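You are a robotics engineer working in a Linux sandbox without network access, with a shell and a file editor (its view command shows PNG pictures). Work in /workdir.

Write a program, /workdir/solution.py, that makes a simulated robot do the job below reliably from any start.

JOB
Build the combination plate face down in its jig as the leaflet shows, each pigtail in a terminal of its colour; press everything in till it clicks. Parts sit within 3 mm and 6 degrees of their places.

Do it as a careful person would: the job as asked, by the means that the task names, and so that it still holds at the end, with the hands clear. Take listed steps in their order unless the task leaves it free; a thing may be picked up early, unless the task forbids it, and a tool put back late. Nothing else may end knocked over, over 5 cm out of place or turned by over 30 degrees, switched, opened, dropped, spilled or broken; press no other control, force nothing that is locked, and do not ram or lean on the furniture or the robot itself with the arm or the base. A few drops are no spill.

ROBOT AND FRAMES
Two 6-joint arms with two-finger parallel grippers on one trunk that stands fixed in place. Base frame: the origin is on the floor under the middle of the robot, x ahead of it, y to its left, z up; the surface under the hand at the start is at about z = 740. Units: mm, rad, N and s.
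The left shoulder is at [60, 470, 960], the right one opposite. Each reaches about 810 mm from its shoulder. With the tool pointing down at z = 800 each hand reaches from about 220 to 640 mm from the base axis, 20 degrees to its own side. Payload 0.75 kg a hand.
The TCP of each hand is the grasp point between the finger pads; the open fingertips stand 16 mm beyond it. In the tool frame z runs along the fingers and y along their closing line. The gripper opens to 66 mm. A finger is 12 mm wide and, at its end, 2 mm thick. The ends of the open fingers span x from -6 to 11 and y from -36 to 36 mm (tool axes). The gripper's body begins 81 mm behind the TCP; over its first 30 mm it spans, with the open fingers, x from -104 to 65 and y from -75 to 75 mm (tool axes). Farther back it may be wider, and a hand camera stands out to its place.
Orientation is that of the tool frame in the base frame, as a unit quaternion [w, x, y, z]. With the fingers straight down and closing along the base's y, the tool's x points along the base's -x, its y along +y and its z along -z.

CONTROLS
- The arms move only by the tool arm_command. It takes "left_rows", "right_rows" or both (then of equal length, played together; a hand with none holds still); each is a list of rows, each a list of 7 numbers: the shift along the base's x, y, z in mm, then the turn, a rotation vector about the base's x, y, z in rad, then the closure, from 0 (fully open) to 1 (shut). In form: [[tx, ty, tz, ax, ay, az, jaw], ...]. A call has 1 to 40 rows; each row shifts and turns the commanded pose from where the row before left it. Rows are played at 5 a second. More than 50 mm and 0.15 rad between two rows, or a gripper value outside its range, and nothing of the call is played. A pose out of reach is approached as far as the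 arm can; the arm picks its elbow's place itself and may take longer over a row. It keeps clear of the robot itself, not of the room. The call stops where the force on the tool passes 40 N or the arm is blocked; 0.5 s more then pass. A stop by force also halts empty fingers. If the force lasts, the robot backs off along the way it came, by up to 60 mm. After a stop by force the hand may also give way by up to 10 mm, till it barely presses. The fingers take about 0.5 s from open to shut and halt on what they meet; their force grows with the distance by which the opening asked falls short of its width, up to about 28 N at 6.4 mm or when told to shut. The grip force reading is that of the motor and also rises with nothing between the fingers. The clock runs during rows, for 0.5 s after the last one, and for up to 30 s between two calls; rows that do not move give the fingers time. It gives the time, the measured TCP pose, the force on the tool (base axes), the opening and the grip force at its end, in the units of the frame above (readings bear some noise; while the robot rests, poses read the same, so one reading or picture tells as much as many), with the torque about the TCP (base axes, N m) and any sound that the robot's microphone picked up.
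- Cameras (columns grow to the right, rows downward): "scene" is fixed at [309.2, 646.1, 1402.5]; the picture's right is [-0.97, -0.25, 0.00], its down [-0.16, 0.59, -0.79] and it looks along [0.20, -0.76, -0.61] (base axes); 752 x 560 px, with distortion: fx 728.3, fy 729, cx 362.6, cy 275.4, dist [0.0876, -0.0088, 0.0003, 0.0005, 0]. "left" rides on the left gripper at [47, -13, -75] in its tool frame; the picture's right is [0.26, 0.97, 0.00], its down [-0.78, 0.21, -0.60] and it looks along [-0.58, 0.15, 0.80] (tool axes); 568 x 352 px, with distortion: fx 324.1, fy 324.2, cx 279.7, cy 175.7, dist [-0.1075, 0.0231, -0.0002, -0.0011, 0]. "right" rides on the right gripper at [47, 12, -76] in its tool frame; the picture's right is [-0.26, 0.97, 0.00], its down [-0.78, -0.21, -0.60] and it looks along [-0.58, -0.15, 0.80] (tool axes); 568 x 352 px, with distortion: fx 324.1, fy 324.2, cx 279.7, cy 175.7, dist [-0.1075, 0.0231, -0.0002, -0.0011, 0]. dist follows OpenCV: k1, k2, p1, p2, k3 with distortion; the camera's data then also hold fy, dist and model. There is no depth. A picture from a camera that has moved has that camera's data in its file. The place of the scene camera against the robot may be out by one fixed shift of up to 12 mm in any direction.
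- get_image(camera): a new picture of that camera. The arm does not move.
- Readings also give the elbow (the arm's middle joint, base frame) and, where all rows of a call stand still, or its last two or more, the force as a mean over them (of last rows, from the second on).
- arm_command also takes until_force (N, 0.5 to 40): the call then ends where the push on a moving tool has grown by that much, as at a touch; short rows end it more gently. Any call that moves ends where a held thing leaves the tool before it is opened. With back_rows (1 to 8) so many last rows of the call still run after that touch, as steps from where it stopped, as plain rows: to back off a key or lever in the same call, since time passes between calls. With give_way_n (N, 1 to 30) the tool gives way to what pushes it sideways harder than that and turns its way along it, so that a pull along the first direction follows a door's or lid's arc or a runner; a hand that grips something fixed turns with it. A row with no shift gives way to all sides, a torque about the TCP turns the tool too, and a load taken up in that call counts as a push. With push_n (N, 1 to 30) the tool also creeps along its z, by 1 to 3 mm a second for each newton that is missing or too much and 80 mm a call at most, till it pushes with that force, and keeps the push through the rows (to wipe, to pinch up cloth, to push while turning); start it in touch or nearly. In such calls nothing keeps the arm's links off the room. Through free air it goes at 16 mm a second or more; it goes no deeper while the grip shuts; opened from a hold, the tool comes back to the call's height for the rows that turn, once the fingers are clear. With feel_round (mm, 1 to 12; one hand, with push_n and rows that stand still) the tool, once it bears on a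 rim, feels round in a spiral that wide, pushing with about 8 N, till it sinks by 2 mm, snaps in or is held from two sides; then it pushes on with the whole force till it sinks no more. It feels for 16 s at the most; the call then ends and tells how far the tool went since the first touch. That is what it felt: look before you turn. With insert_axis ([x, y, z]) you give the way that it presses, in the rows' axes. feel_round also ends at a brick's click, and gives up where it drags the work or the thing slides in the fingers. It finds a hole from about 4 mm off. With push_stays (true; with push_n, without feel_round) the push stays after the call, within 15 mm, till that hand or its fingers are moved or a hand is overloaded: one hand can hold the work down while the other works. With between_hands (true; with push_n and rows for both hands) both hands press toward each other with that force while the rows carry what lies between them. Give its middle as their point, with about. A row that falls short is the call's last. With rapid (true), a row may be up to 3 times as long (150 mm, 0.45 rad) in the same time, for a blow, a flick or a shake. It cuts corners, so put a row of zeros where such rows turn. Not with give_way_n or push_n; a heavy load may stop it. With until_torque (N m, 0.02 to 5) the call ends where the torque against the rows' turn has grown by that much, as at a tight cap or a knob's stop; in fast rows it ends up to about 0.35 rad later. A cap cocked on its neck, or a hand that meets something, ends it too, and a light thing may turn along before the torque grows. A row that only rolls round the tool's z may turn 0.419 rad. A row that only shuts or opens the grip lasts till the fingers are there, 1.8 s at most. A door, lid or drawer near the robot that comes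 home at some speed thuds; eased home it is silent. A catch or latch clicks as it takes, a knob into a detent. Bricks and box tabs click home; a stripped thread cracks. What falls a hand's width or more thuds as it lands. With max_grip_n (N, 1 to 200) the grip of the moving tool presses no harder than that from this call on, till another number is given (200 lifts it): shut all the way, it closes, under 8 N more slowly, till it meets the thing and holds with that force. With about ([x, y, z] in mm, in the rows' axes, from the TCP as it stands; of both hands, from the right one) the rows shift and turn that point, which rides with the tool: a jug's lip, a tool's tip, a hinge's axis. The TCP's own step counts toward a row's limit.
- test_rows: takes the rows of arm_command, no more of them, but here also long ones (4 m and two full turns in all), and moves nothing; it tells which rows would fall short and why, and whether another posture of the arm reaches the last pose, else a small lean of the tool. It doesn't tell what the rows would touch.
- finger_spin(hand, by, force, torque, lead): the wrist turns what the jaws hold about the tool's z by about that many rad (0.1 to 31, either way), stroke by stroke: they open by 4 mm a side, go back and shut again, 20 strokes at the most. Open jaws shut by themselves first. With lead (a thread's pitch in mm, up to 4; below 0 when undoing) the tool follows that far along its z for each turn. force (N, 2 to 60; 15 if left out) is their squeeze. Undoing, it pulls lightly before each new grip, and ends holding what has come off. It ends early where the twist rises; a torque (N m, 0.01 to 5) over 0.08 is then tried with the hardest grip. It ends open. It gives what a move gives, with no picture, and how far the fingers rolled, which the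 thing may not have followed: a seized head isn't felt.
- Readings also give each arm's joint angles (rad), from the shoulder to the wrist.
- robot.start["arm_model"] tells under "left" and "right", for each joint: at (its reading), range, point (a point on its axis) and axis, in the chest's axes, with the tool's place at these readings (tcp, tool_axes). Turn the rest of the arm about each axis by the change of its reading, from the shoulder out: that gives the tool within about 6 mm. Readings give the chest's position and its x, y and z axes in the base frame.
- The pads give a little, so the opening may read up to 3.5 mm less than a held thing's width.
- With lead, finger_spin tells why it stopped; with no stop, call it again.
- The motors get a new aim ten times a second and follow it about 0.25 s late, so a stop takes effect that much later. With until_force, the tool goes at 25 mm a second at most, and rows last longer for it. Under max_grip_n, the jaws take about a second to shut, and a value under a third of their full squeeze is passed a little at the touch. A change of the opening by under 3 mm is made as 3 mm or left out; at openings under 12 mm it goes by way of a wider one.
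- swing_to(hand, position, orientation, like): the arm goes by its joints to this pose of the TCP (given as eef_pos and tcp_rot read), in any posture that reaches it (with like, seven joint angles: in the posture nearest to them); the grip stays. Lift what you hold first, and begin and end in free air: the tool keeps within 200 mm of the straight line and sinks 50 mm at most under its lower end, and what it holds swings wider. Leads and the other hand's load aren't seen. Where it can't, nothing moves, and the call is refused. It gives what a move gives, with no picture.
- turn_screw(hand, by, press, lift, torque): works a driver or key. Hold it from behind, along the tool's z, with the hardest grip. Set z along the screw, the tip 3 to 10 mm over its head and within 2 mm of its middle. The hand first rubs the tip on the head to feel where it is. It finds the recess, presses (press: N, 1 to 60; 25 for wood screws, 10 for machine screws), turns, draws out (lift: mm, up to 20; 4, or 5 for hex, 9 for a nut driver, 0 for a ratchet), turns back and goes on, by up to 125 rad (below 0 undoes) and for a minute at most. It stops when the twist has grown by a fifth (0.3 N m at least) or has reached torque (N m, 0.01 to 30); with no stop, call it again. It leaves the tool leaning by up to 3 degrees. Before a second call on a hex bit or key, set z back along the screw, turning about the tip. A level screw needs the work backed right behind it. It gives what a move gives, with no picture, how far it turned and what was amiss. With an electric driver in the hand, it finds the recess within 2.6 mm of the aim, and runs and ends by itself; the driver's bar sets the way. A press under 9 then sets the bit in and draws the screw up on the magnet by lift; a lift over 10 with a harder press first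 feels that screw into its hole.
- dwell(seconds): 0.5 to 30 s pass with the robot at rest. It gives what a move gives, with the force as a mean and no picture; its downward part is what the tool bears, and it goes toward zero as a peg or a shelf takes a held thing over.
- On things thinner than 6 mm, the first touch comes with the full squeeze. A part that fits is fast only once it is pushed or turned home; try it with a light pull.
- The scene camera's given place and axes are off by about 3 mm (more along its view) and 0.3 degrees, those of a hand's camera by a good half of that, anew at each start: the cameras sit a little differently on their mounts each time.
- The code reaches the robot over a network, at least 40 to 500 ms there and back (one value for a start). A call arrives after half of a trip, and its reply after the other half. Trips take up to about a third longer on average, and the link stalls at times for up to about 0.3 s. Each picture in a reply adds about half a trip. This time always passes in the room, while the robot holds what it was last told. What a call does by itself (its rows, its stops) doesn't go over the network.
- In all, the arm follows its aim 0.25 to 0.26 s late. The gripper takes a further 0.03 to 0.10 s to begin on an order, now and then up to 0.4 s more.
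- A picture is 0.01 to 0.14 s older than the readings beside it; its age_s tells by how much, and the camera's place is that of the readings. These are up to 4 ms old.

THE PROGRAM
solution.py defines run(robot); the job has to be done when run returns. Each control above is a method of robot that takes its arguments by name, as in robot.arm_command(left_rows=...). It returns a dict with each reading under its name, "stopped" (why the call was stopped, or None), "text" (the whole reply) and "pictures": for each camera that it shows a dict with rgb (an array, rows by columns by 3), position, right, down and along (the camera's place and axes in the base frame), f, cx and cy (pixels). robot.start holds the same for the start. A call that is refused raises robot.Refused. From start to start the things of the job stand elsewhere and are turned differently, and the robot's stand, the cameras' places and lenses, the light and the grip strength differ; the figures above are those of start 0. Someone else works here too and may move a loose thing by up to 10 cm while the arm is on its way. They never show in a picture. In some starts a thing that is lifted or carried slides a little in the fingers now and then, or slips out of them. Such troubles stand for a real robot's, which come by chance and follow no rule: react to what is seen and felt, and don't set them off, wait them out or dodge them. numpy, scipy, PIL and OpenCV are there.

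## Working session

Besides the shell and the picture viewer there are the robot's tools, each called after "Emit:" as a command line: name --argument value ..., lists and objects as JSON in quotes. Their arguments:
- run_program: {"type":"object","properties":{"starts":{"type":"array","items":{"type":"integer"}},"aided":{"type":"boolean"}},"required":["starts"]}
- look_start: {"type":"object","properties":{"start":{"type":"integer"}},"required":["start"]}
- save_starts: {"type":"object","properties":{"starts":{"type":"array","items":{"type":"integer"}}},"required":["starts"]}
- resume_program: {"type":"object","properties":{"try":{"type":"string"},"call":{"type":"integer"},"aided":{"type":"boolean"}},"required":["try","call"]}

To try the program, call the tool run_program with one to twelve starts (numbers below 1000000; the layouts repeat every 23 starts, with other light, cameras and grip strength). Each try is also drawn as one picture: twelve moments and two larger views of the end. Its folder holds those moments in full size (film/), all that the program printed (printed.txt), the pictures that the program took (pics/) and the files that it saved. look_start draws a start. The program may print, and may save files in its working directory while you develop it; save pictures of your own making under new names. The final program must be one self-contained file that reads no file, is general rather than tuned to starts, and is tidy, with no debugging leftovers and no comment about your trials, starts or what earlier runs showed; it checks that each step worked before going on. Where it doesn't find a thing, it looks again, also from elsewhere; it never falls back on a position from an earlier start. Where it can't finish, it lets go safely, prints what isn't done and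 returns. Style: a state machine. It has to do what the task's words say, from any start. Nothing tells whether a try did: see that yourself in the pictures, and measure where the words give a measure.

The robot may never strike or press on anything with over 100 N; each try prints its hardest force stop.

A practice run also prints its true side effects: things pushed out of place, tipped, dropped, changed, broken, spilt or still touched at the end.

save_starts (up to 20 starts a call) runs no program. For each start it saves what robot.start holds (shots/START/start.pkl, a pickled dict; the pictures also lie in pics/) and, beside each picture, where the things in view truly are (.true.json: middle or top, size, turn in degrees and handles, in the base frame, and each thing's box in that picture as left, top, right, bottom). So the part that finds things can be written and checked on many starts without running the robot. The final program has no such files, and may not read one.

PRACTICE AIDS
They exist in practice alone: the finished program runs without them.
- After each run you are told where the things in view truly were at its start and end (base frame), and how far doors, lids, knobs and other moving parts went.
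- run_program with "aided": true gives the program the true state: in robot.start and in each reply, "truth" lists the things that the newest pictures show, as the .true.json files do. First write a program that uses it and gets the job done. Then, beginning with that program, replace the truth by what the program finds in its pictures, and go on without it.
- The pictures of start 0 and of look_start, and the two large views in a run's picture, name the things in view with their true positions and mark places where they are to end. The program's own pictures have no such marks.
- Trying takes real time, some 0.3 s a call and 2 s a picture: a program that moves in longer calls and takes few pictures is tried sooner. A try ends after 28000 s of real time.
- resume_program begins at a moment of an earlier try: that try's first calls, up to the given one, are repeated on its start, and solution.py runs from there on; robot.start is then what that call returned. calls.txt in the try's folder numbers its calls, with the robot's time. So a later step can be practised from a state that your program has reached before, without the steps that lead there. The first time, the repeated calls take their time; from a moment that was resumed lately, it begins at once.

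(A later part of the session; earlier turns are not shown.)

```bash
cd /workdir && cat src/40_motion.py src/50_plan.py
```

```text
# ---------------------------------------------------------------------------
# Moving one arm.
# ---------------------------------------------------------------------------

# A joint rests this far (rad) from its command: it sags under weight and trails by its friction.
SAG = np.array([0.0, 3.3, 2.0, 11.0, 8.0, 0.0]) * 1e-3
FRICTION = np.array([2.8, 10.0, 6.0, 2.8, 5.0, 2.3]) * 1e-3
FRICTION_PER_TORQUE = np.array([0.0, 1.4, 0.0, 0.0, 0.0, 0.0]) * 1e-3
STIFFNESS = np.array([300.0, 265.0, 227.0, 60.0, 60.0, 30.0]) * 1e3
SEVEN = [0, 1, 3, 4, 5, 6]
SHOULDER = 1


def between(A, B, step, turn=0.1):
    """Poses along the straight way from A to B, without A."""
    twist = difference(B, A)
    count = max(1, math.ceil(max(np.linalg.norm(twist[:3]) / step, np.linalg.norm(twist[3:]) / turn)))
    return [nudged(A, twist * k / count) for k in range(1, count + 1)]


class Arm:
    """One arm. Poses given to it and taken from it are true poses, not those that it reads."""

    def __init__(self, robot, side, heard):
        self.robot, self.side, self.chain, self.heard = robot, side, Chain(side), heard
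        self.offsets = np.zeros(6)
        self.base = self.footing = np.eye(4)
        self.read(robot.start)
        self.given_mount = inverse(self.chain.tool(self.q)) @ View(robot.start['pictures'][side]).T
        self.mount = self.given_mount
        self.direction = np.ones(6)
        self.trim, self.give = np.zeros((2, 6)), np.zeros(6)
        self.command = self.q - self.lag(self.q)
        self.jaw = 0.0
        self.load = self.grip = None

    def read(self, reply):
        side = self.side
        q = np.array(reply[side + '_joint angles'])[SEVEN]
        w, x, y, z = reply[side + '_tcp_rot']
        self.q = self.fuse(q, pose(reply[side + '_eef_pos'], Rotation.from_quat([x, y, z, w]).as_matrix()))
        self.opening = reply[side + '_gripper_width']
        self.wrench = np.r_[reply[side + '_wrist_force'], np.multiply(reply[side + '_wrist_torque'], 1000)]
        self.heard += [reply['heard']] if reply.get('heard') else []
        self.reply = reply

    def fuse(self, q, T):
        """The joint angles that agree best with a reading of the joints and one of the pose."""
        scale = np.array([0.15] * 3 + [0.001] * 3)
        J = self.chain.jacobian(q) / scale[:, None]
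        return q + np.linalg.solve(J.T @ J + np.eye(6) / 0.0007 ** 2, J.T @ (difference(T, self.chain.tool(q)) / scale))

    def tool(self, q=None):
        return self.base @ self.chain.tool((self.q if q is None else q) + self.offsets)

    def joints(self, T):
        return self.chain.joints(inverse(self.base) @ T)[0] - self.offsets

    def reaches(self, T, stretch=0.0):
        """Whether a pose is in reach; a stretch of 1 uses up the margin that plans leave."""
        q, distance = self.chain.joints(inverse(self.base) @ T)
        return (distance < REACH + 4 * stretch) & ((q > JOINT_MIN - 0.05 * stretch)
                                                   & (q < JOINT_MAX + 0.05 * stretch)).all(-1)

    def within_reach(self, T):
        """The pose, drawn toward the shoulder if it lies too far from it."""
        wrist = apply(inverse(self.base) @ T, [0, 0, -HAND]) - self.chain.shoulder
        longest = math.sqrt(max((REACH + 1) ** 2 - wrist[2] ** 2, 1.0))
        return shifted(T, np.r_[wrist[:2], 0] * min(longest / np.linalg.norm(wrist[:2]) - 1, 0))

    def lag(self, q):
        torques = self.chain.weight_torques(q)
        friction = FRICTION + FRICTION_PER_TORQUE * np.abs(torques)
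        return SAG * torques - self.direction * friction + np.where(self.direction > 0, *self.trim) + self.give

    def learn_lag(self, moved):
        """Adapt the lag of the joints that have just moved through free air and come to rest."""
        surprise = np.clip(self.q - self.command - self.lag(self.q), -0.01, 0.01) * moved
        self.trim += 0.2 * surprise * np.array([self.direction > 0, self.direction < 0])

    def play(self, commands, hold=0, **options):
        """Send joint commands as rows; False if the arm was stopped."""
        rows, T = [], self.chain.tool(self.command)
        for command in commands:
            command = np.minimum(command, COMMAND_MAX)
            for step in between(T, self.chain.tool(command), 48, 0.14):
                rows.append([float(v) for v in difference(step, T)] + [self.jaw])
                T = step
            self.command = command
        rows += [[0.0] * 6 + [self.jaw]] * hold
        for first in range(0, len(rows), 40):
            self.read(self.robot.arm_command(**{self.side + '_rows': rows[first:first + 40]}, **options))
            if self.reply['stopped'] or 'out of reach' in self.reply['text']:
                self.command, self.give = self.q, np.zeros(6)
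                return False
        return True

    def follow(self, path, hold=0, **options):
        """Go through these joint angles, allowing for sag and friction."""
        commands, last = [], self.q
        for q in path:
            moves = np.abs(q - last) > 0.0015
            self.direction = np.where(moves, np.sign(q - last), self.direction)
            last = np.where(moves, q, last)
            commands.append(q - self.lag(q))
        return self.play(commands, hold, **options)

    def go(self, T, step=25.0, hold=0, **options):
        ways = between(self.tool(), T, step)
        return self.follow([self.joints(self.within_reach(way)) for way in ways], hold, **options)

    def miss(self, goal, point):
        """The twist, taken at a point of the tool, that is still needed to reach the goal."""
        T = self.tool()
        return np.r_[apply(goal, point) - apply(T, point), difference(goal, T)[3:]]

    def step_for(self, miss, point, slack, freedom):
        """The joint steps that make up for a small miss. The shoulder never rises for it: it sticks too hard.

        slack is how much height may be missed, and freedom how readily the shoulder and the elbow are used.
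        """
        scale = np.array([0.15, 0.15, slack, 0.01, 0.01, 0.01])
        reluctance = np.diag(1 / np.square([0.004, *freedom, 0.01, 0.01, 0.01]))
        J = self.chain.jacobian(self.q + self.offsets, apply(self.tool(), point)) / scale[:, None]
        step = np.linalg.solve(J.T @ J + reluctance, J.T @ (miss / scale))
        if step[SHOULDER] < 0:
            J[:, SHOULDER] = 0
            step = np.linalg.solve(J.T @ J + reluctance, J.T @ (miss / scale))
        step *= np.abs(step) > 0.0007
        self.direction = np.where(step, np.sign(step), self.direction)
        return step

    def correct(self, miss, point):
        """The command that makes up for a small miss, and the joint steps that it is meant to bring."""
        step = self.step_for(miss, point, 1.0, (0.002, 0.002))
        return np.where(step, self.q + step - self.lag(self.q), self.command), step

    def settle(self, goal, point, tolerance=0.5, tries=6):
        """Bring a point of the tool over the place that it has at the goal; return the miss that is left."""
        for _ in range(tries):
            if np.linalg.norm(self.miss(goal, point)[:2]) < tolerance:
                break
            before, (command, step) = self.q, self.correct(self.miss(goal, point), point)
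            self.play([command], hold=1)
            self.learn_lag((step != 0) & (((self.q - before) * self.direction > 0.001) | (np.abs(step) > 0.0015)))
        return np.linalg.norm(self.miss(goal, point)[:2])

    def creep(self, shift, point):
        """Shift a point of the tool a little way, keeping the corrections that the command holds."""
        old_lag = self.lag(self.q)
        step = self.step_for(np.r_[shift, np.zeros(3)], point, 0.3, (0.02, 0.0005))
        start = self.command + old_lag - self.lag(self.q)
        return self.play([start + step / 2, start + step], hold=1)

    def approach(self, goal, point, tolerance=0.5):
        """Come down to the goal, so that the joints' friction is known, and settle there."""
        self.go(shifted(goal, 6 * UP), 6)
        self.go(goal, 3, hold=1)
        return self.settle(goal, point, tolerance)

    def lower(self, goal, point):
        """Steer a point of the tool down to its place at the goal, or until it is borne; return the height left."""
        miss, free = self.miss(goal, point), min(self.wrench[2], 5.0)
        start, asked = miss[2], 0.0
        while miss[2] < -0.7 and asked - (miss[2] - start) < (6 if self.wrench[2] > free + 4 else 13):
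            depth = np.clip(-miss[2], 1.5, 4.0)
            asked += depth
            if not self.creep(np.r_[0.55 * miss[:2], -depth], point):
                break
            miss = self.miss(goal, point)
            note('      lower', miss[:3], self.wrench[2], level=2)
        return -miss[2]

    def rise(self, height, step=6.0):
        return self.go(shifted(self.tool(), height * UP), step)

    def press(self, force, point, over, sunk):
        """Bear down with this force at a point of the tool that has sunk so far, and keep it over a place."""
        tool, start = self.tool(), self.command
        at = apply(tool, point)
        give = force * self.chain.jacobian(self.q + self.offsets, at)[2] / STIFFNESS
        end = self.command = start + self.q - self.joints(shifted(tool, sunk * UP)) + self.give - give
        self.give = give
        if np.linalg.norm((over - at)[:2]) > 0.5:
            end = self.correct(np.r_[(over - at)[:2], np.zeros(4)], point)[0]
        self.command = start
        return self.play([start + (end - start) * k / 3 for k in (1, 2, 3)], hold=1)

    def relax(self):
        self.give = np.zeros(6)
        self.play([self.q - self.lag(self.q)], hold=1)

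    def open_to(self, opening, **options):
        self.jaw = float(np.clip(1 - opening / FULL_OPENING, 0, 1))
        self.play([], hold=3, **options)

    def swing(self, q):
        """Go to these joint angles by an absolute order, which puts the command in step again."""
        self.direction = np.sign(q - self.q)
        self.command = q - self.lag(q)
        T = self.chain.tool(self.command)
        x, y, z, w = Rotation.from_matrix(T[:3, :3]).as_quat()
        self.read(self.robot.swing_to(hand=self.side, position=T[:3, 3].tolist(), orientation=[w, x, y, z],
                                      like=np.insert(self.command, 2, 0.0).tolist()))

    def look(self):
        view = View(self.robot.get_image(camera=self.side)['pictures'][self.side])
        view.arm, view.q = self, self.fuse(self.q, view.T @ inverse(self.given_mount))
        view.T = self.tool(view.q) @ self.mount
        view.cover(finger(self.opening), self.tool(view.q), 7)
        return view


class Calibration:
    """Finds the jig's pose, and each arm's joint offsets, footing and camera mount, from views of the jig."""

    ARM_SPREAD = np.r_[1.0 * DEG, 0.5 * DEG, 0.5 * DEG, [2.5 * DEG] * 3, [2.0] * 3, [0.17 * DEG] * 3,
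                       [1.0] * 3, [0.3 * DEG] * 3]
    JIG_SPREAD = np.array([30.0, 30.0, 0.3, 0.1 * DEG, 0.1 * DEG, 10 * DEG])
    FLOOR = np.diag(np.square([0.25] * 3 + [0.001] * 3))

    def __init__(self, arms, jig):
        self.arms, self.first_jig, self.jig = arms, jig, jig
        self.x = np.zeros(18 * len(arms) + 6)
        self.seen = []

    def add(self, view, fit):
        if fit:
            note('   ', view.arm.side, view.q.round(1), '%.2f %d' % (fit.support, fit.count), twist(fit.T, self.jig), level=2)
            covariance = 4 * np.linalg.inv(fit.information + spread(10, 5)) + self.FLOOR
            whiten = np.linalg.inv(np.linalg.cholesky(covariance))
            self.seen.append((view.arm, view.q, inverse(view.T) @ fit.T, whiten))
            self.solve()

    def count(self, arm):
        return sum(seen[0] is arm for seen in self.seen)

    def solve(self):
        prior = np.diag(1 / np.square(np.r_[np.tile(self.ARM_SPREAD, len(self.arms)), self.JIG_SPREAD]))
        for tolerance in (100, 100, 10, 5, 5):
            H, g = prior.copy(), -prior @ self.x
            for arm, q, relative, whiten in self.seen:
                miss, J = self._miss(arm, q, relative)
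                miss, J = whiten @ miss, whiten @ J
                trust = 1 / (1 + miss @ miss / tolerance ** 2)
                H += trust * J.T @ J
                g -= trust * J.T @ miss
            self.x += np.linalg.solve(H, g)
            self.jig = nudged(self.first_jig, self.x[-6:])
            for arm, x in zip(self.arms, self.x[:-6].reshape(-1, 18)):
                arm.offsets = x[:6].copy()
                arm.mount = nudged(arm.given_mount, x[6:12])
                arm.base = arm.footing = nudged(pose(arm.chain.shoulder), x[12:]) @ pose(-arm.chain.shoulder)

    def _miss(self, arm, q, relative):
        tool = arm.tool(q)
        camera = tool @ arm.mount
        seen = camera @ relative
        point = seen[:3, 3]

        def rigid(axes, pivot):
            return np.block([[axes, np.cross(axes.T, point - pivot).T], [np.zeros((3, 3)), axes]])

        J = np.zeros((6, len(self.x)))
        first = 18 * self.arms.index(arm)
        J[:, first:first + 18] = np.hstack([arm.chain.jacobian(q + arm.offsets, point),
                                            rigid(tool[:3, :3], camera[:3, 3]), rigid(np.eye(3), arm.chain.shoulder)])
        J[:, -6:] = -np.eye(6)
        return difference(seen, self.jig), J


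# ---------------------------------------------------------------------------
# What stands on the table, and ways round it.
# ---------------------------------------------------------------------------

TRAVEL_GAP = 35.0
LIFT = 25.0
REGRIP_COST = 4.0


class Terrain:
    """A map of how high things stand, in cells of one millimetre."""

    WIDENING = (1, 4, 10)

    def __init__(self, ground, things):
        self.height = ground.copy()
        for shape, T in things:
            self._add(shape, T)
        railed = np.maximum(self.height, np.where(ground > TABLE_Z, np.float32(TRAY_RAIL), 0))
        self.widened = [cv2.dilate(railed if grade else self.height, disc(radius))
                        for grade, radius in enumerate(self.WIDENING)]

    def _add(self, shape, T):
        for solid in shape.bulk:
            corners = apply(T, solid)
            low = np.clip(np.floor(corners[:, :2].min(0) - MAP_ORIGIN), 0, MAP_SIZE).astype(int)
            high = np.clip(np.ceil(corners[:, :2].max(0) - MAP_ORIGIN) + 1, 0, MAP_SIZE).astype(int)
            cells = np.moveaxis(np.mgrid[low[0]:high[0], low[1]:high[1]], 0, -1) + MAP_ORIGIN
            planes = ConvexHull(corners).equations
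            slope = np.where(np.abs(planes[:, 2]) < 1e-6, 1e-6, planes[:, 2])
            level = -(cells @ planes[:, :2].T + planes[:, 3]) / slope
            top, bottom = level[..., slope > 0].min(-1), level[..., slope < 0].max(-1)
            patch = self.height[low[0]:high[0], low[1]:high[1]]
            np.maximum(patch, np.where(top >= bottom, top, 0), out=patch)

    def gap(self, points, grade):
        """How far above the map the points lie; a higher grade keeps a wider margin."""
        cells = np.clip(np.rint(points[..., :2] - MAP_ORIGIN), 0, np.subtract(MAP_SIZE, 1)).astype(np.int32)
        return points[..., 2] - self.widened[min(grade, 2)][cells[..., 0], cells[..., 1]]

    def hand_gap(self, tools, opening, grade=0, load=None):
        """The least gap under a hand, and what it carries, for each of a stack of tool poses."""
        tips, rest = hand_points(opening)
        turns, places = np.swapaxes(tools[..., :3, :3], -1, -2), tools[..., None, :3, 3]
        tips = tips if load is None else np.vstack([tips, load])
        return np.minimum(self.gap(tips @ turns + places, grade).min(-1),
                          self.gap(rest @ turns + places, grade + 1).min(-1) - 3)

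    def opening_gap(self, tool, opening, grade):
        """The least gap under a hand while it opens all the way."""
        return min(self.hand_gap(tool, width, grade) for width in np.linspace(opening, FULL_OPENING, 4))


def route(arm, goal, terrain, opening, load=None):
    """Joint angles that lead from where the arm is to the goal, well above what stands between."""
    first, last = arm.q, arm.joints(goal)
    count = 2 + int(np.abs((last - first) / [0.04, 0.05, 0.08, 0.1, 0.1, 0.12]).max())
    tools = np.array([arm.tool(q) for q in np.linspace(first, last, count)])
    lifts = np.maximum(TRAVEL_GAP - terrain.hand_gap(tools, opening, 2, load), 0)
    lifts = ndimage.uniform_filter1d(ndimage.maximum_filter1d(lifts, 5, mode='nearest'), 3, mode='nearest')
    raised = [shifted(T, lift * UP) for T, lift in zip(tools, lifts)]
    ways = between(tools[0], raised[0], 15) + raised[1:] + between(raised[-1], goal, 20)
    return [arm.joints(arm.within_reach(T)) for T in ways]


def posture_cost(arm, tools):
    """How awkward each of a stack of tool poses is; infinite where the arm can't take it and lift from it."""
    q, distance = arm.chain.joints(inverse(arm.base) @ tools)
    lifted = tools.copy()
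    lifted[..., 2, 3] += LIFT
    lean = np.arccos(np.clip(-tools[..., 2, 2], -1, 1))
    cost = (2 * lean ** 2 + (np.maximum(distance - 570, 0) / 35) ** 2 + 0.2 * q[..., 3] ** 2
            + 0.6 * (q[..., 5] / JOINT_MAX[5]) ** 4 + 3 * np.maximum(0.6 - q[..., 4], 0)
            + 5 * np.maximum(q[..., SHOULDER] - 1.08, 0))
    return np.where(arm.reaches(tools) & arm.reaches(lifted) & (lean < 60 * DEG), cost, np.inf)


def grip_costs(arms, holds, places, terrain):
    """Cost of each grip on a part at each of these places, as [place, arm, grip]."""
    tools = np.array(places)[:, None] @ np.array([grip.T for grip in holds])
    costs = np.stack([posture_cost(arm, tools) for arm in arms], 1)
    sizes = np.array([(grip.width, grip.opening) for grip in holds])
    for size in np.unique(sizes, axis=0):
        where = np.nonzero(np.isfinite(costs).any(1) & (sizes == size).all(1))
        for first in range(0, len(where[0]), 500):
            place, grip = (index[first:first + 500] for index in where)
            for (grade, opening), penalty in zip(itertools.product((0, 1), size), (np.inf, np.inf, 1.6, 0.8)):
                tight = terrain.hand_gap(tools[place, grip], opening, grade) < 0
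                costs[place[tight], :, grip[tight]] += penalty
                place, grip = place[~tight], grip[~tight]
    return costs


class Move:
    """One carry: which arm takes the part by which grip, from what pose to what pose."""

    def __init__(self, arm, grip, source, target, final, cost):
        self.arm, self.grip, self.source, self.target, self.final, self.cost = arm, grip, source, target, final, cost


def plan_move(arms, holds, sources, goals, stops, terrain, fitting):
    """The first carry on the cheapest way from one of the sources to one of the goals, or None.

    All places are pairs of a pose and an extra cost. At a stop the part may be set down for a new grip.
    """
    def costs(places):
        extra = np.array([cost for _, cost in places])
        return grip_costs(arms, holds, [T for T, _ in places], terrain) + extra[:, None, None]

    if not goals:
        return None
    own = np.array([grip.cost for grip in holds])
    at_source = costs(sources) + own
    onward = costs(goals) + np.where([grip.fits or not fitting for grip in holds], 0, np.inf)
    if stops and (at_source.min(0) + onward.min(0)).min() > REGRIP_COST + at_source.min():
        at_stop, ahead = costs(stops), onward.min(0)
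        for _ in range(3):
            rest = (at_stop + own + ahead).min((1, 2), keepdims=True) + REGRIP_COST
            ahead = np.minimum(ahead, (at_stop + rest).min(0))
        onward = np.concatenate([onward, at_stop + rest])
    total = at_source.min(0) + onward.min(0)
    arm, grip = np.unravel_index(np.argmin(total), total.shape)
    if not np.isfinite(total[arm, grip]):
        return None
    source, target = np.argmin(at_source[:, arm, grip]), np.argmin(onward[:, arm, grip])
    move = Move(arms[arm], holds[grip], sources[source][0], (goals + stops)[target][0], target < len(goals),
                total[arm, grip])
    note('  move', arms[arm].side, 'cost %.1f' % total[arm, grip], 'width', move.grip.width, 'own', move.grip.cost, 'lean', [round(tilt_of(T @ move.grip.T @ pose(rotation=DOWN)) / DEG) for T in (move.source, move.target)], move.final, move.target[:3, 3].round())
    return move


def viewpoints(arm, target, distance):
    """A stack of tool poses from which the arm's camera has the target in the middle of its picture."""
    toward = heading(target - arm.chain.shoulder)
    leans = [(0, 0)] + [(turn, lean) for lean in (15, 30, 45) for turn in range(-135, 181, 45)]
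    turns = np.array([rot_z(toward + turn * DEG) @ rot_y(-lean * DEG) @ rot_z(-turn * DEG) @ DOWN @ rot_z(roll * DEG)
                      for turn, lean in leans for roll in range(-150, 151, 25)])
    tools = np.tile(np.eye(4), (len(turns), 1, 1))
    tools[:, :3, :3] = turns
    tools[:, :3, 3] = target - turns @ apply(arm.mount, unit([0, -0.12, 1]) * distance)
    return tools


HAND_SHAPE = Shape(hand_solids(40), spacing=50)


def sees_past(worker, q, arm, tool, target):
    """Whether an arm can go to this tool pose clear of the worker, posed by q, and see the target past its hand."""
    into, (elbow, wrist) = inverse(worker.tool(q)), worker.chain.links(q)[2][2:4]
    if HAND_SHAPE.hides(apply(into @ tool, arm.mount[:3, 3]), apply(into, circle(target, 10, 6))).mean() > 0.3:
        return False
    points = np.vstack(hand_points(FULL_OPENING))[::4]
    for way in np.linspace(arm.joints(tool), arm.q, 5)[:-1]:
        world = apply(arm.tool(way), points)
        forearm = np.linalg.norm(world[:, None] - np.linspace(elbow, wrist, 8), axis=-1).min()
        if forearm < 90 or HAND_SHAPE.clearance(apply(into, world)).min() < 30:
            return False
    return True


def crowding(sights, target, posts):
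    """For each line of sight to a target: how many of these upright posts stand in line with it."""
    across = unit(np.cross(sights, UP))
    return np.exp(-np.square(across @ (np.reshape(posts, (-1, 3)) - target).T / 6)).sum(1)
```

```bash
cd /workdir && cat src/55_find.py src/57_wire.py
```

```text
# ---------------------------------------------------------------------------
# Finding things in pictures.
# ---------------------------------------------------------------------------

UNKNOWN_TOP = TABLE_Z + 95
STAND_SLOPE, STAND_TOP = 1.9, TABLE_Z + 290

# The tone of each terminal's ring against its module, and of each pigtail against the table.
RING_TONES = {'blue': (-0.2, -0.72, 0.18), 'green': (-0.48, -0.74, -0.2), 'red': (-1.0, 0.9, 0.18),
              'black': (-1.15, 0.0, 0.02), 'brown': (-0.84, 0.36, -0.2),
              'yellow': (0.17, 0.1, -0.85), 'white': (0.24, 0.06, 0.0)}
WIRE_TONES = {'blue': (-0.38, -0.9, 0.44), 'green': (-0.7, -0.42, -0.35), 'red': (-1.35, 1.38, 0.12),
              'black': (-1.62, 0.33, -0.4), 'brown': (-1.15, 0.65, -0.7),
              'yellow': (-0.1, 0.26, -1.5), 'white': (0.06, 0.16, -0.02)}


def variations(T, yaws, tilt=0):
    """Poses round T: turned by each of the yaws, and tilted to four sides (degrees)."""
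    tilts = [(0, 0)] + ([(tilt, 0), (-tilt, 0), (0, tilt), (0, -tilt)] if tilt else [])
    return [nudged(T, np.r_[0, 0, 0, a, b, yaw] * DEG) for yaw in yaws for a, b in tilts]


def evidence(views, surface, z):
    """A map of how far the views agree that this surface lies at a level, from -1 to 1."""
    votes, count = np.zeros((2,) + GRID.shape[:2], np.float32)
    for view in views:
        share, seen = from_above(view, surfaces(view)[..., surface], z)
        votes += (2 * share - 1) * seen
        count += seen
    return votes / np.maximum(count, 1)


def spot_jig(views):
    """Likely poses of the jig, best first, from views whose cameras are only roughly placed."""
    fits = []
    for view in views:
        wood = evidence([view], WOOD, JIG_TOP)
        for _, T in best_places(wood, [(74, 97, -0.6), (60, 83, 1)], np.arange(-90, 90, 6) * DEG, 3, 80):
            guesses = variations(shifted(T, (JIG_TOP - TABLE_Z) * UP), (-4, 0, 4))
            fits += search_shape([view], JIG, guesses, spread(10, 2, 8, 4), 16, kept=2)[:1]
    fits.sort(key=lambda fit: (0.35 - fit.support) * math.sqrt(fit.count))
    return [pose([*fit.T[:2, 3], JIG_TOP], rot_z(heading(fit.T[:3, 0]))) for fit in fits if fit.support > 0.4]


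def jig_in(view, guess):
    """The jig's fit in a close view from a hand, or None."""
    if len(Edges(view, JIG, guess)) < 150:
        return None
    for guesses, reach in (([guess], 7), (variations(guess, (-6, -3, 0, 3, 6), 4), 32)):
        fit = search_shape([view], JIG, guesses, spread(6, 2), reach)[0]
        fit = fit_shape([view], JIG, fit.T, spread(10, 5), reaches=(2, 1.5, 1.5, 1.5))
        if fit.support > 0.66:
            break
    return fit if fit.support > 0.55 and fit.count > 150 else None


def clearest(views, point, count):
    """The views that show the surroundings of a point best."""
    def merit(view):
        local = apply(inverse(view.T), circle(point, 30, 12))
        return (view.is_free(view.pixels(local)) & (local[:, 2] > 20)).mean() ** 2 / np.linalg.norm(local[0])

    return [view for view in sorted(views, key=merit, reverse=True)[:count] if merit(view) > 0]


def spot_block(views):
    wood, fits = evidence(views, WOOD, BLOCK_TOP - 4), []
    for _, T in best_places(wood, [(48, 76, -0.6), (34, 62, 1)], np.arange(-90, 90, 6) * DEG, 5, 70):
        guesses = variations(shifted(T, (BLOCK_TOP - TABLE_Z) * UP), (-4, 0, 4))
        fits += search_shape(clearest(views, T[:3, 3], 4), BLOCK, guesses, spread(6, 0.5, 1, 4), 10, kept=2)[:1]
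    return max(fits, key=lambda fit: fit.support).T


def lying_poses(kind, T):
    """Ways in which a part may lie on a surface, at this place and heading, level or propped on something."""
    if kind is MODULE:
        return [U @ rest for U in variations(T, range(0, 180, 15)) for rest in kind.rests]
    return [U @ kind.rests[0] for U in variations(T, (-6, 0, 6)) + variations(shifted(T, 9 * UP), (-6, 0, 6), 10)]


def stands_out(views, shape, T):
    """How well a shape fills a patch that is neither table nor wood, less the share of edges that it doesn't explain."""
    sums = np.zeros((3, 2))
    for view in views:
        inside, lines = view.silhouette(shape.bulk, T), np.zeros_like(view.free)
        columns, rows = np.rint(Edges(view, shape, T).project(T)[0]).astype(int).T
        lines[rows, columns] = 1
        around = cv2.dilate(inside, disc(9)) - cv2.dilate(inside, disc(3))
        plain = cv2.dilate(inside, disc(4)) > cv2.dilate(lines, disc(2))
        foreign = 1 - surfaces(view)[..., [TABLE, WOOD]].sum(-1)
        edgy = np.linalg.norm(np.hypot(view.dx, view.dy), axis=-1) > 4 * GRADIENT_STEPS
        sums += [((share * mask * view.free).sum(), (mask * view.free).sum())
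                 for share, mask in ((foreign, inside), (foreign, around), (edgy, plain))]
    return sums[:, 0] / np.maximum(sums[:, 1], 1) @ [1, -1, -1]


def spot_parts(views, kind, others):
    """Where the colour and outline of a kind of part show, as pairs of a merit and a pose."""
    surface, layers, count = {PLATE: (PALE, [(50, 70, -0.5), (38, 57, 1), (22, 35, -0.5)], 3),
                              FRAME: (DARK, [(47, 67, -0.7), (35, 55, 1), (22, 34, 0)], 3),
                              MODULE: (PALE, [(36, 40, -0.7), (15, 21, 1)], 9)}[kind]
    terrain, found = Terrain(np.full(MAP_SIZE, TABLE_Z, np.float32), others), []
    for score, T in best_places(evidence(views, surface, TABLE_Z + 13), layers, np.arange(0, 180, 10) * DEG, count):
        if score > 0.3:
            near, raised = clearest(views, T[:3, 3], 4), -terrain.gap(T[:3, 3], 0)
            guesses = lying_poses(kind, T) + (lying_poses(kind, shifted(T, raised * UP)) if 8 < raised < 40 else [])
            fit = search_shape(near, kind.shape, guesses, spread(8, 8), 10, nearby(others, T[:3, 3]))[0]
            if kind is not MODULE or terrain.gap(apply(fit.T, kind.centre), 0) > -3:
                found.append((2 * fit.support * min(fit.count / 250, 1) + stands_out(near, kind.shape, fit.T), fit.T))
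                note('    spot %.2f %.2f %.2f' % (score, fit.support, found[-1][0]), apply(fit.T, kind.centre).round(), round(tilt_of(fit.T) / DEG), round(fit.count), level=2)
    return found


def best_first(found, least=1.2):
    """Of pairs of a merit and a pose, the poses that are good enough."""
    return [T for merit, T in sorted(found, key=lambda entry: -entry[0]) if merit > least]


def tone_at(views, points, reference, others=()):
    """The usual tone at these points, against a reference tone for each view."""
    values = [np.zeros((0, 3))]
    for view, tone in zip(views, reference):
        uv = view.project(points)
        seen = view.is_free(uv)
        for shape, T in others:
            seen &= ~shape.hides(apply(inverse(T), view.T[:3, 3]), apply(inverse(T), points))
        values.append((sample(view.tones(0.4), uv) - tone)[seen])
    values = np.vstack(values)
    return np.median(values, 0) if len(values) else np.full(3, 9.0)


def read_module(views, T):
    """The name of the module that stands upright at T, and its pose as the leaflet has it; None if in doubt."""
    corners = apply(T, [(x, y, MODULE_HEIGHT) for x in (-18, -16, 16, 18) for y in (-8.5, -7.5, 7.5, 8.5)])
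    body = [tone_at([view], corners, [0]) for view in views]
    readings = []
    for (name, terminals), U in itertools.product(TERMINALS.items(), (T, T @ HALF_TURN)):
        misses = [tone_at(views, apply(U, circle((x, 0, MODULE_HEIGHT), 4.6)), body) - RING_TONES[colour]
                  for colour, x in terminals.items()]
        readings.append((np.linalg.norm(misses * np.array([0.5, 1, 1]), axis=1).mean(), name, U))
    best, second = sorted(readings, key=lambda reading: reading[0])[:2]
    note('  rings', best[1], '%.2f, next %s %.2f' % (best[0], second[1], second[0]))
    return best[1:] if best[0] < min(0.45, second[0] - 0.15) else None


def read_pigtails(views, block):
    """The pose of the pigtail of each colour that stands in the block."""
    standing = [(WIRE.shape, T) for T in hole_poses(block)]
    table, poses, misses = [table_tone(view) for view in views], [], []
    for k, (_, T) in enumerate(standing):
        others = [(BLOCK, block)] + standing[:k] + standing[k + 1:]
        fit = search_shape(views, WIRE.shape, variations(T, [0], 3), spread(1, 3), 3, others, kept=2)[0]
        tone = tone_at(views, apply(fit.T, np.outer(range(16, 62, 2), UP)), table, others)
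        poses.append(fit.T)
        misses.append(np.linalg.norm((tone - list(WIRE_TONES.values())) * [0.5, 1, 1], axis=1) + (fit.support < 0.4))
        note('    hole %d %.2f' % (k, fit.support), tone, misses[-1].min().round(2), level=2)
    return {list(WIRE_TONES)[colour]: poses[hole]
            for hole, colour in zip(*linear_sum_assignment(misses)) if misses[hole][colour] < 0.9}


def hole_poses(block):
    return [block @ pose(hole - HOLE_DEPTH * UP) for hole in BLOCK_HOLES]


def nearby(things, point):
    return [(shape, T) for shape, T in things if np.linalg.norm(T[:2, 3] - point[:2]) < 170]


def fine_map(height):
    return np.kron(height, np.ones((CELL, CELL))).astype(np.float32)


def unseen_ground():
    """A cautious map for the time before the table has been seen: high everywhere, and rising at the far side."""
    return fine_map(np.clip(TABLE_Z + STAND_SLOPE * (GRID[..., 0] - 650), UNKNOWN_TOP, STAND_TOP))


def ground_map(views):
    """How high the unknown things may stand. Wide patches that aren't table are stands, which lean away."""
    table, wood, other = np.zeros((3,) + GRID.shape[:2])
    for view in views:
        share, seen = from_above(view, surfaces(view), TABLE_Z)
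        table += seen * (share[..., TABLE] > 0.5)
        wood += seen * (share[..., WOOD] > 0.5)
        other += seen * (share[..., PALE] > 0.5)
    patches = ndimage.label(ndimage.binary_opening(table > 0))[0]
    bare = (patches > 0) & (np.bincount(patches.ravel())[patches] > 1500 / CELL ** 2)
    seen = bare | (wood + other > 0)
    blocked = (seen & ~bare & (other > wood)).astype(np.uint8)
    tall = ndimage.binary_fill_holes(cv2.morphologyEx(blocked, cv2.MORPH_CLOSE, disc(12 / CELL))) & ~bare
    tall = cv2.morphologyEx(tall.astype(np.uint8), cv2.MORPH_OPEN, disc(40 / CELL))
    solid = cv2.morphologyEx(blocked, cv2.MORPH_OPEN, disc(4 / CELL))
    height = np.select([bare, tall > 0, solid > 0], [TABLE_Z, TABLE_Z, TABLE_Z + 45], TRAY_FLOOR)
    distance, nearest = ndimage.distance_transform_edt(~seen, return_indices=True)
    height = np.where(distance * CELL < 75, height[tuple(nearest)], UNKNOWN_TOP)
    behind = np.cumsum(np.maximum.accumulate(tall * (GRID[..., 0] > 300), 0), 0) * CELL
    height = np.maximum(height, TABLE_Z + np.minimum(1.9 * behind, 290))
    height[GRID[..., 0] < 210] = UNKNOWN_TOP + 5
    return fine_map(height)


# ---------------------------------------------------------------------------
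# Finding a pigtail by its colours: it is too thin to be found by its edges alone.
# ---------------------------------------------------------------------------

COPPER_TONE, LYING_COPPER_TONE = (-0.5, 0.57, -0.4), (0.05, 0.45, -0.2)
LYING_TONES = {'blue': (0.2, -0.9, 0.45), 'green': (-0.2, -0.65, -0.15), 'red': (-0.8, 1.3, 0.3),
               'black': (-1.4, 0.1, 0.05), 'brown': (-0.9, 0.65, -0.35),
               'yellow': (0.4, 0.25, -1.2), 'white': (0.45, 0.15, 0.05)}
TONE_WEIGHTS = np.array([0.5, 1, 1], np.float32)
STATIONS = np.arange(1.0, WIRE_LENGTH, 2)
PAST_ENDS = np.r_[-STATIONS[:6], WIRE_LENGTH + STATIONS[:6]]


def is_bare(stations):
    return np.abs(np.abs(stations - WIRE_LENGTH / 2) - (WIRE_LENGTH - BARE_END) / 2) < BARE_END / 2


@functools.lru_cache(maxsize=40)
def wire_tones(view):
    return ((view.tones(0.4) - table_tone(view)) * TONE_WEIGHTS).astype(np.float32)


def wire_likeness(view, tones, colour, feet, axes, stations=STATIONS):
    """For each station of each pigtail: how much of a stripe of its colour shows there, and how much could show.

    From afar the stripe is blurred, and its tone is mixed with that of the ground beside it.
    """
    into, bare, upright = inverse(view.T), is_bare(stations)[:, None], np.abs(axes[:, 2, None, None])
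    pure = (upright * np.where(bare, COPPER_TONE, WIRE_TONES[colour])
            + (1 - upright) * np.where(bare, LYING_COPPER_TONE, LYING_TONES[colour])) * TONE_WEIGHTS
    feet, axes = apply(into, feet), axes @ into[:3, :3].T
    centres = feet[:, None] + stations[:, None] * axes[:, None]
    depth = np.maximum(centres[..., 2], 20)
    across = unit(np.cross(axes, feet))[:, None] * np.where(bare, 2.6, 3.3) * np.maximum(depth / 270, 1)[..., None]
    uv = view.pixels(np.stack([centres, centres - across, centres + across, centres + axes[:, None]]))
    middle, left, right = sample(tones, uv[:3])
    stripe = np.minimum(np.square(middle - left).sum(-1), np.square(middle - right).sum(-1))
    shown, wanted = middle - (left + right) / 2, pure - (left + right) / 2
    share = np.clip((shown * wanted).sum(-1) / (np.square(wanted).sum(-1) + 1e-6), np.clip(160 / depth, 0.4, 1), 1)
    match = np.exp(-np.square(shown / share[..., None] - wanted).sum(-1) / 0.25)
    seen = view.is_free(uv[0]) * (depth > 20) * np.linalg.norm(uv[3] - uv[0], axis=-1) / 1.5
    return seen * match * stripe / (stripe + 0.02 * share), seen


def fit_wire(views, colour, guess, prior, others=()):
    """The pose near guess at which a pigtail of this colour shows best, by a random search that narrows."""
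    pictures = [(view, wire_tones(view)) for view in views]
    random, covariance = np.random.default_rng(0), np.linalg.inv(prior)
    twists = np.zeros((50, 6))
    for width, children in ((1.5, 120), (0.8, 40), (0.4, 20), (0.2, 20), (0.1, 20), (0.05, 10)):
        parents = np.repeat(twists, children, 0)
        twists = np.vstack([twists, parents + width * random.multivariate_normal(np.zeros(6), covariance, len(parents))])
        feet, axes = guess[:3, 3] + twists[:, :3], Rotation.from_rotvec(twists[:, 3:]).apply(guess[:3, 2].copy())
        likeness, seen = sum(np.sum(wire_likeness(*picture, colour, feet, axes), -1) for picture in pictures)
        strain = ((twists @ prior) * twists).sum(1)
        best = np.argsort(np.sqrt(strain) + 0.05 * strain + 0.15 * seen - likeness)[:50]
        twists = twists[best]
    T = nudged(guess, twists[:10].mean(0))
    along = np.r_[T[:3, 2], 0, 0, 0] / 0.2
    fit = fit_shape(views, WIRE.shape, T, spread(0.7, 1.0) + np.outer(along, along), others, (2, 1.5, 1.5))
    return Fit(fit.T, fit.information, likeness[best[0]] / max(seen[best[0]], 1), seen[best[0]])


def wire_pose(foot, axis):
    """The pose of a pigtail that isn't upright, with its y axis level."""
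    level = unit(np.cross(UP, axis))
    return pose(foot, np.c_[np.cross(level, axis), level, axis])


def wire_merit(views, colour, feet, axes):
    """How well pigtails show as a whole. Unlike other stripes, they have bare ends and don't go on past them."""
    merit = runs_on = 0
    for view in views:
        tones = wire_tones(view)
        likeness, seen = wire_likeness(view, tones, colour, feet, axes)
        merit += ((likeness - 0.25 * seen) * (1 + is_bare(STATIONS))).sum(1)
        runs_on += wire_likeness(view, tones, colour, feet, axes, PAST_ENDS)[0].reshape(len(feet), 2, -1).sum(2)
    return merit - 4 * runs_on.max(1)


def wire_guesses(view, colour, count=4, draws=8000):
    """Poses of a fallen pigtail that would explain the stripes of its colour in one view."""
    tones, random = wire_tones(view), np.random.default_rng(0)
    around = np.stack([ndimage.median_filter(tones[..., k], 11) for k in range(3)], -1)
    shown, wanted = tones - around, LYING_TONES[colour] * TONE_WEIGHTS - around
    alike = np.maximum((shown * unit(wanted)).sum(-1), 0) ** 2 / (np.square(shown).sum(-1) + 0.02)
    chance = (view.free * alike).ravel() ** 6 + 1e-12
    rows, columns = np.unravel_index(random.choice(chance.size, draws, p=chance / chance.sum()), alike.shape)
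    points = view.on_level(np.c_[columns, rows], TABLE_Z + random.uniform(2, 30, (draws, 1)))
    axes = unit(random.normal(size=(draws, 3)) * [1, 1, 0.2])
    feet = points - axes * random.uniform(BARE_END, WIRE_LENGTH - BARE_END, (draws, 1))
    merit, guesses = np.where(np.abs(points[:, 0] - 470) < 280, wire_merit([view], colour, feet, axes), -np.inf), []
    for _ in range(count):
        best = np.argmax(merit)
        guesses += [wire_pose(feet[best], axes[best])] if merit[best] > 0.5 else []
        merit[np.linalg.norm(points - points[best], axis=1) < 40] = -np.inf
    return guesses


def spot_wires(views, colour, others):
    """Where a fallen pigtail of a colour may lie, as pairs of a merit and a pose."""
    found = []
    for T in itertools.chain(*(wire_guesses(view, colour) for view in views)):
        near = clearest(views, apply(T, WIRE.centre), 4)
        for width in (10, 7, 4):
            T = fit_wire(near, colour, T, spread(width, 1.5 * width), others).T
            merit = wire_merit(near, colour, T[None, :3, 3], T[None, :3, 2])[0]
            if merit < 0:
                break
        lower_end = apply(T, np.outer([0, WIRE_LENGTH], UP))[:, 2].min() - TABLE_Z
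        note('    wire', apply(T, WIRE.centre).round(), '%.0f merit %.1f' % (lower_end, merit), level=2)
        if -5 < lower_end < 60:
            found.append((merit - max(lower_end - 22, 0) / 2, T))
    return found
```

```bash
cd /workdir && cat src/60_bench.py
```

```text
# ---------------------------------------------------------------------------
# What is known of the table, and looking at it.
# ---------------------------------------------------------------------------

SURVEY_TARGETS = [np.array([x, y, TABLE_Z]) for y in (320, 160, 0, -180, -360) for x in (350, 600)]
WIDER_TARGETS = [np.array([x, y, TABLE_Z]) for y in (400, 240, 80, -90, -270, -440) for x in (280, 470, 650)]

# The share of a part's edges that must show: at a first look, and at a place that a search has led to.
ENOUGH_SUPPORT = {PLATE: (0.45, 0.4), FRAME: (0.36, 0.32), MODULE: (0.45, 0.37), WIRE: (0.5, 0.3)}


def spun(T, step=10):
    """A pigtail's pose turned all round its axis, as pairs of a pose and a cost."""
    return [(T @ pose(rotation=rot_z(a * DEG)), 0.0) for a in range(0, 360, step)]


def either_end(T):
    """All the poses that a pigtail may be taken to have, as pairs of a pose and a cost."""
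    if tilt_of(T) < 15 * DEG:
        return spun(T)
    return spun(wire_pose(T[:3, 3], T[:3, 2])) + spun(wire_pose(apply(T, WIRE_LENGTH * UP), -T[:3, 2]))


class Trouble(Exception):
    """A step didn't work out."""


class Part:
    """A part of the job.

    T is where it was last seen, seat where it belongs once that is settled, and tried lists the places
    that searches for it have led to since it was last held.
    """

    def __init__(self, name, kind, T):
        self.name, self.kind, self.T = name, kind, T
        self.seat = None
        self.clicked = False
        self.presses = 0
        self.tried = []

    @property
    def centre(self):
        return apply(self.T, self.kind.centre)

    @property
    def shape(self):
        return NAMED_MODULES.get(self.name, self.kind.shape)

    @property
    def colour(self):
        return self.name.split()[0]


class Bench:
    """The table with what stands on it, and both arms."""

    def __init__(self, robot):
        self.robot = robot
        self.heard = []
        self.arms = [Arm(robot, side, self.heard) for side in ('right', 'left')]
        self.ground = unseen_ground()
        self.jig = self.block = None
        self.parts = []
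        self.parked = set()
        self.surveys = 0

    def other(self, arm):
        return self.arms[arm is self.arms[0]]

    def of_kind(self, kind):
        return [part for part in self.parts if part.kind is kind]

    def things(self, without=None):
        things = [(JIG, self.jig), (BLOCK, self.block)]
        things += [(part.shape, part.T) for part in self.parts if part is not without]
        return [(shape, T) for shape, T in things if T is not None]

    def around(self, part):
        return nearby(self.things(part), part.centre)

    def terrain(self, without=None):
        return Terrain(self.ground, self.things(without))

    def park(self, arm):
        if arm not in self.parked:
            self.travel(arm, pose(arm.chain.shoulder + [270, 40 * arm.chain.sign, 40], DOWN), alone=False)
            self.parked.add(arm)

    def travel(self, arm, goal, alone=True):
        """Bring a hand, with the part that it may hold, to a pose in free air."""
        if alone:
            self.park(self.other(arm))
        self.parked.discard(arm)
        part, held = arm.load or (None, None)
        arm.base, terrain = arm.footing, self.terrain(part)
        for _ in range(3):
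            way = route(arm, goal, terrain, arm.opening, part and apply(held, part.kind.points))
            if arm.follow(way[:-1]):
                arm.swing(way[-1])
                return
            if part:
                self.check_hold(arm)
            arm.rise(10)
        raise Trouble(f'the {arm.side} arm was stopped on its way: {arm.reply["stopped"]}')

    def check_hold(self, arm):
        part, held = arm.load
        part.T = arm.tool() @ held
        if not arm.grip.holds(arm.opening):
            arm.load = part.seat = None
            raise Trouble(f'the {part.name} slipped out of the fingers')

    def view_of(self, target, distance, earlier=(), arms=None, slope=60 * DEG, novelty=0.0, dislike=None, fits=None):
        """Take a picture of a point, from another side than the earlier ones.

        dislike gives an extra cost for lines of sight; fits tells where a hand may go while the other one stays.
        """
        terrain, choices = self.terrain(), []
        for arm, farther in itertools.product(arms or self.arms, (0, 50, 110, 190)):
            tools = viewpoints(arm, target, distance + farther)
            sight, q = tools[:, :3, :3] @ arm.mount[:3, 2], arm.joints(tools)
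            cost = 0.5 * posture_cost(arm, tools) + 4 * (np.arcsin(-sight[:, 2]) - slope) ** 2 + farther / 35
            cost += 0.15 * np.abs(q - arm.q).sum(1) + 0.3 * (arm in self.parked)
            if dislike:
                cost += dislike(unit(target - (tools @ arm.mount)[:, :3, 3]))
            for view in earlier:
                cost += 4 * np.exp(8 * (sight @ unit(target - view.T[:3, 3]) - 1))
                cost += novelty * np.exp(-np.square((q - view.q) / 0.8).sum(1))
            choices += [(cost[k], arm, tools[k]) for k in np.nonzero(np.isfinite(cost))[0]]
        for _, arm, tool in sorted(choices, key=lambda choice: choice[0]):
            if terrain.opening_gap(tool, 0, 2) > 20 and (not fits or fits(tool)):
                self.travel(arm, tool, alone=not fits)
                if arm.opening < FULL_OPENING - 3:
                    arm.open_to(FULL_OPENING)
                return arm.look()
        raise Trouble('there is no place to look from')

    def posts(self, without):
        """Where the pigtails stand that may get in the way of seeing another one."""
        return [part.centre for part in self.of_kind(WIRE) if part is not without]

    def views_of(self, target, distance, count, **options):
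        views = []
        for _ in range(count):
            views.append(self.view_of(target, distance, views, **options))
        return views

    def calibrate_on(self, guess):
        """Calibrate both arms on a jig that is thought to be there; return the calibration and its views, or None."""
        calibration, views = Calibration(self.arms, guess), []
        for arm in self.arms:
            own = []
            while calibration.count(arm) < 7 and len(own) - calibration.count(arm) < 4:
                own.append(self.view_of(calibration.jig[:3, 3], 190 if own else 240, own, [arm], novelty=8))
                calibration.add(own[-1], jig_in(own[-1], calibration.jig))
            if calibration.count(arm) < 5:
                return None
            views += own
        return calibration, views

    def calibrate(self):
        views = [View(picture) for picture in self.robot.start['pictures'].values()]
        for _ in range(2):
            for guess in spot_jig(views)[:2]:
                result = self.calibrate_on(guess)
                if result:
                    return result
            views = [self.view_of(target, 380) for target in SURVEY_TARGETS]
        raise Trouble('the jig was not found')

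    def survey(self):
        """Calibrate the arms, find the things of the job and map the rest."""
        self.ground, self.jig, self.block, self.parts = unseen_ground(), None, None, []
        calibration, views = self.calibrate()
        self.surveys += 1
        for target in SURVEY_TARGETS if self.surveys % 2 else WIDER_TARGETS:
            views.append(self.view_of(target, 380 if self.surveys % 2 else 290))
            calibration.add(views[-1], jig_in(views[-1], calibration.jig))
        for view in views:
            view.T = view.arm.tool(view.q) @ view.arm.mount
            keep('survey', view, J=calibration.jig)
        note('jig', calibration.jig[:3, 3], [(calibration.count(arm), (arm.offsets / DEG).round(1)) for arm in self.arms])
        self.jig, self.block = calibration.jig, spot_block(views)
        for name, kind, count in (('frame', FRAME, 1), ('plate', PLATE, 1), ('module', MODULE, 3)):
            poses = best_first(spot_parts(views, kind, self.things()))[:count]
            if len(poses) < count:
                raise Trouble(f'a {name} was not found')
            self.parts += [Part(name, kind, T) for T in poses]
            for view, T in itertools.product(views, poses):
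                view.cover(kind.shape.bulk, T)
        self.parts += [Part('pigtail', WIRE, T) for T in hole_poses(self.block)]
        for view, (shape, T) in itertools.product(views, self.things()):
            view.cover(shape.bulk, T)
        self.ground = ground_map(views)

    def fit(self, part, views, guesses, prior, reach):
        """The best fit of a part near these guesses."""
        if part.kind is not WIRE:
            return search_shape(views, part.shape, guesses, prior, reach, self.around(part))[0]
        for view, other in itertools.product(views, self.of_kind(WIRE)):
            if other is not part:
                view.cover(WIRE.shape.bulk, other.T, 2)
        return fit_wire(views, part.colour, guesses[0], prior, self.around(part))

    def fit_resting(self, part, views):
        """The fit of a part that nothing holds. Unless the views show clearly that it is tilted, it lies level."""
        if part.clicked:
            return self.fit(part, views, [part.T], spread(2, 0.4), 8)
        if part.kind is WIRE:
            return self.fit_resting_wire(part, views)
        guesses = variations(part.T, [0], 5)
        if part.seat is not None:
            guesses += [shifted(T, height * UP) for T in variations(part.seat, [0], 5) for height in (0, 7, 14)]
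        else:
            place = pose([*part.centre[:2], apply(part.T, part.kind.points)[:, 2].min()])
            guesses += lying_poses(part.kind, place @ pose(rotation=rot_z(heading(part.T[:3, 0]))))
        free = self.fit(part, views, guesses, spread(4, 5), 8)
        level = self.fit(part, views, [straightened(free.T, part.kind.centre)], spread(4, 0.1, yaw=5), 4)
        note('    free %.2f tilt %.1f, level %.2f' % (free.support, np.arccos(np.abs(free.T[2, :3]).max()) / DEG, level.support), level=2)
        return free if free.support > level.support + 0.06 else level

    def fit_resting_wire(self, part, views):
        """The fit of a loose pigtail. Unless it stands in a hole, it has to show as a whole and to lie on something."""
        fit, terrain = self.fit(part, views, [part.T], spread(2.5, 3), 8), self.terrain(part)
        foot, axis = fit.T[:3, 3], fit.T[:3, 2]
        if tilt_of(fit.T) < 25 * DEG and terrain.gap(foot, 0) < -4:
            return fit
        merit = wire_merit(views, part.colour, foot[None], axis[None])[0]
        if abs(axis[2]) < 0.07:
            fit.T = wire_pose(foot + axis * UP * WIRE_LENGTH / 2, unit(axis * [1, 1, 0]))
        gaps = terrain.gap(apply(fit.T, np.outer(STATIONS, UP)), 0) - WIRE_RADIUS
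        drop = gaps[gaps > -5].min(initial=np.inf)
        if drop < 5:
            fit.T = shifted(fit.T, -drop * UP)
        fit.support = min(fit.support, 1.3 * merit / max(fit.count, 1)) * (drop < 15)
        return fit

    def locate(self, part):
        """Look closely at a part, and search for it if it isn't where it was."""
        for searched in (False, True, True):
            options = {}
            if part.kind is WIRE:
                options = dict(slope=45 * DEG, dislike=lambda sights: 2 * crowding(sights, part.centre, self.posts(part)))
            views = self.views_of(part.centre, 170, 2 + searched, **options)
            fit = self.fit_resting(part, views)
            for view in views: keep('locate ' + part.name, view, P=fit.T)
            note('  locate', part.name, '%.2f n%d' % (fit.support, fit.count), apply(fit.T, part.kind.centre).round(1), 'moved', twist(fit.T, part.T))
            enough = (0.62, 0.52) if part.clicked else ENOUGH_SUPPORT[part.kind]
            if fit.support > enough[searched] and (part.kind is WIRE or fit.count > 150):
                part.T = fit.T
                if part.kind is MODULE and not part.clicked:
                    self.identify(part, views)
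                return
            if not part.clicked:
                self.search(part)
        raise Trouble(f'the {part.name} was not seen well')

    def identify(self, part, views):
        """Name a module by its terminals. One that doesn't stand upright has no name."""
        reading = None
        if tilt_of(part.T) < 15 * DEG:
            for view in views: keep('upright', view, P=part.T)
            reading = read_module(views, part.T) or read_module(self.views_of(part.centre, 150, 3), part.T)
        part.name, part.T = reading or ('module', part.T)
        for other in self.of_kind(MODULE):
            if other is not part and other.name == part.name:
                (part if other.clicked else other).name = 'module'

    def read_block(self):
        """Find the block again and the pigtails that stand in it; return their colours."""
        for _ in range(2):
            views = self.views_of(self.block[:3, 3] + 25 * UP, 220, 3, slope=45 * DEG)
            for view in views: keep('block', view, P=self.block)
            fit = search_shape(views, BLOCK, [self.block], spread(3, 0.2, 0.5, 3), 6)[0]
            note('  block %.2f' % fit.support, twist(fit.T, self.block))
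            if fit.support > 0.45:
                break
            self.block = spot_block([self.view_of(target, 380) for target in SURVEY_TARGETS])
        else:
            raise Trouble('the block with the pigtails was not found')
        self.block, found = fit.T, read_pigtails(views, fit.T)
        for part in self.of_kind(WIRE):
            if part.colour in found and not part.clicked:
                part.T = found[part.colour]
        return found

    def spot(self, part, views):
        """Poses in which a lost part may lie, best first."""
        others = [other for other in self.parts if other is not part]
        for view, other in itertools.product(views, others):
            if other.kind is WIRE or other.seat is None:
                view.cover(other.shape.bulk, other.T, 2)
            elif other.kind is PLATE and part.kind is WIRE:
                view.cover([solid for solid in other.shape.bulk if solid[:, 2].max() > PLATE_FLOOR], other.T)

        def times(T, places, distance):
            return sum(np.linalg.norm(apply(T, part.kind.centre) - place) < distance for place in places)

        if part.kind is WIRE:
            found = spot_wires(views, part.colour, self.things(part))
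            return best_first([(merit / (1 + times(T, part.tried, 30)), T) for merit, T in found], 26 - 0.6 * len(views))
        found = spot_parts(views, part.kind, self.things(part))
        alike = [other.centre for other in others if other.kind is part.kind]
        return best_first([(merit * 0.85 ** times(T, part.tried, 15), T) for merit, T in found if not times(T, alike, 15)])

    def search(self, part):
        """Find a part that has been moved or dropped: near its last place first, then anywhere."""
        if part.kind is WIRE and part.colour in self.read_block():
            return
        near = [np.r_[np.clip(part.centre[:2] + step, (300, -450), (640, 400)), TABLE_Z]
                for step in itertools.product((-60, 60), (-70, 70))]
        views = []
        for targets, distance in ((near, 300), (SURVEY_TARGETS, 380), (WIDER_TARGETS, 280)):
            views += [self.view_of(target, distance) for target in targets]
            for view in views[-len(targets):]: keep('search', view, P=part.T)
            poses = self.spot(part, views)
            if poses:
                part.T, part.seat = poses[0], None
                part.tried.append(part.centre)
                return
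        raise Trouble(f'the {part.name} was not found')

    def stops(self, part, rests):
        """Free places where a part may be set down, as pairs of a pose and a cost."""
        places = []
        if part.kind is WIRE and tilt_of(part.T) < 25 * DEG:
            others = [other.centre for other in self.parts if other is not part]
            free = [T for T in hole_poses(self.block) if np.linalg.norm(apply(T, WIRE.centre) - others, axis=1).min() > 15]
            places = [place for T in free for place in spun(T, 30)]
        taken = self.terrain(part).height[::CELL, ::CELL] > TABLE_Z
        room = ndimage.distance_transform_edt(~taken) * CELL - part.kind.radius
        cost = np.linalg.norm(GRID - (self.jig[:2, 3] - [150, 0]), axis=-1) / 200 + np.maximum(45 - room, 0) / 20
        cost[(room < 8) | (np.abs(GRID[..., 0] - 410) > 110) | ~WORK_AREA] = np.inf
        cost += 5 * bool(places)
        for _ in range(4):
            i, j = np.unravel_index(np.argmin(cost), cost.shape)
            if np.isfinite(cost[i, j]):
                places += [(U @ rest, cost[i, j]) for rest in rests
                           for U in variations(pose([*GRID[i, j], TABLE_Z]), range(0, 360, 30))]
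            cost[np.linalg.norm(GRID - GRID[i, j], axis=-1) < 100] = np.inf
        return places
```

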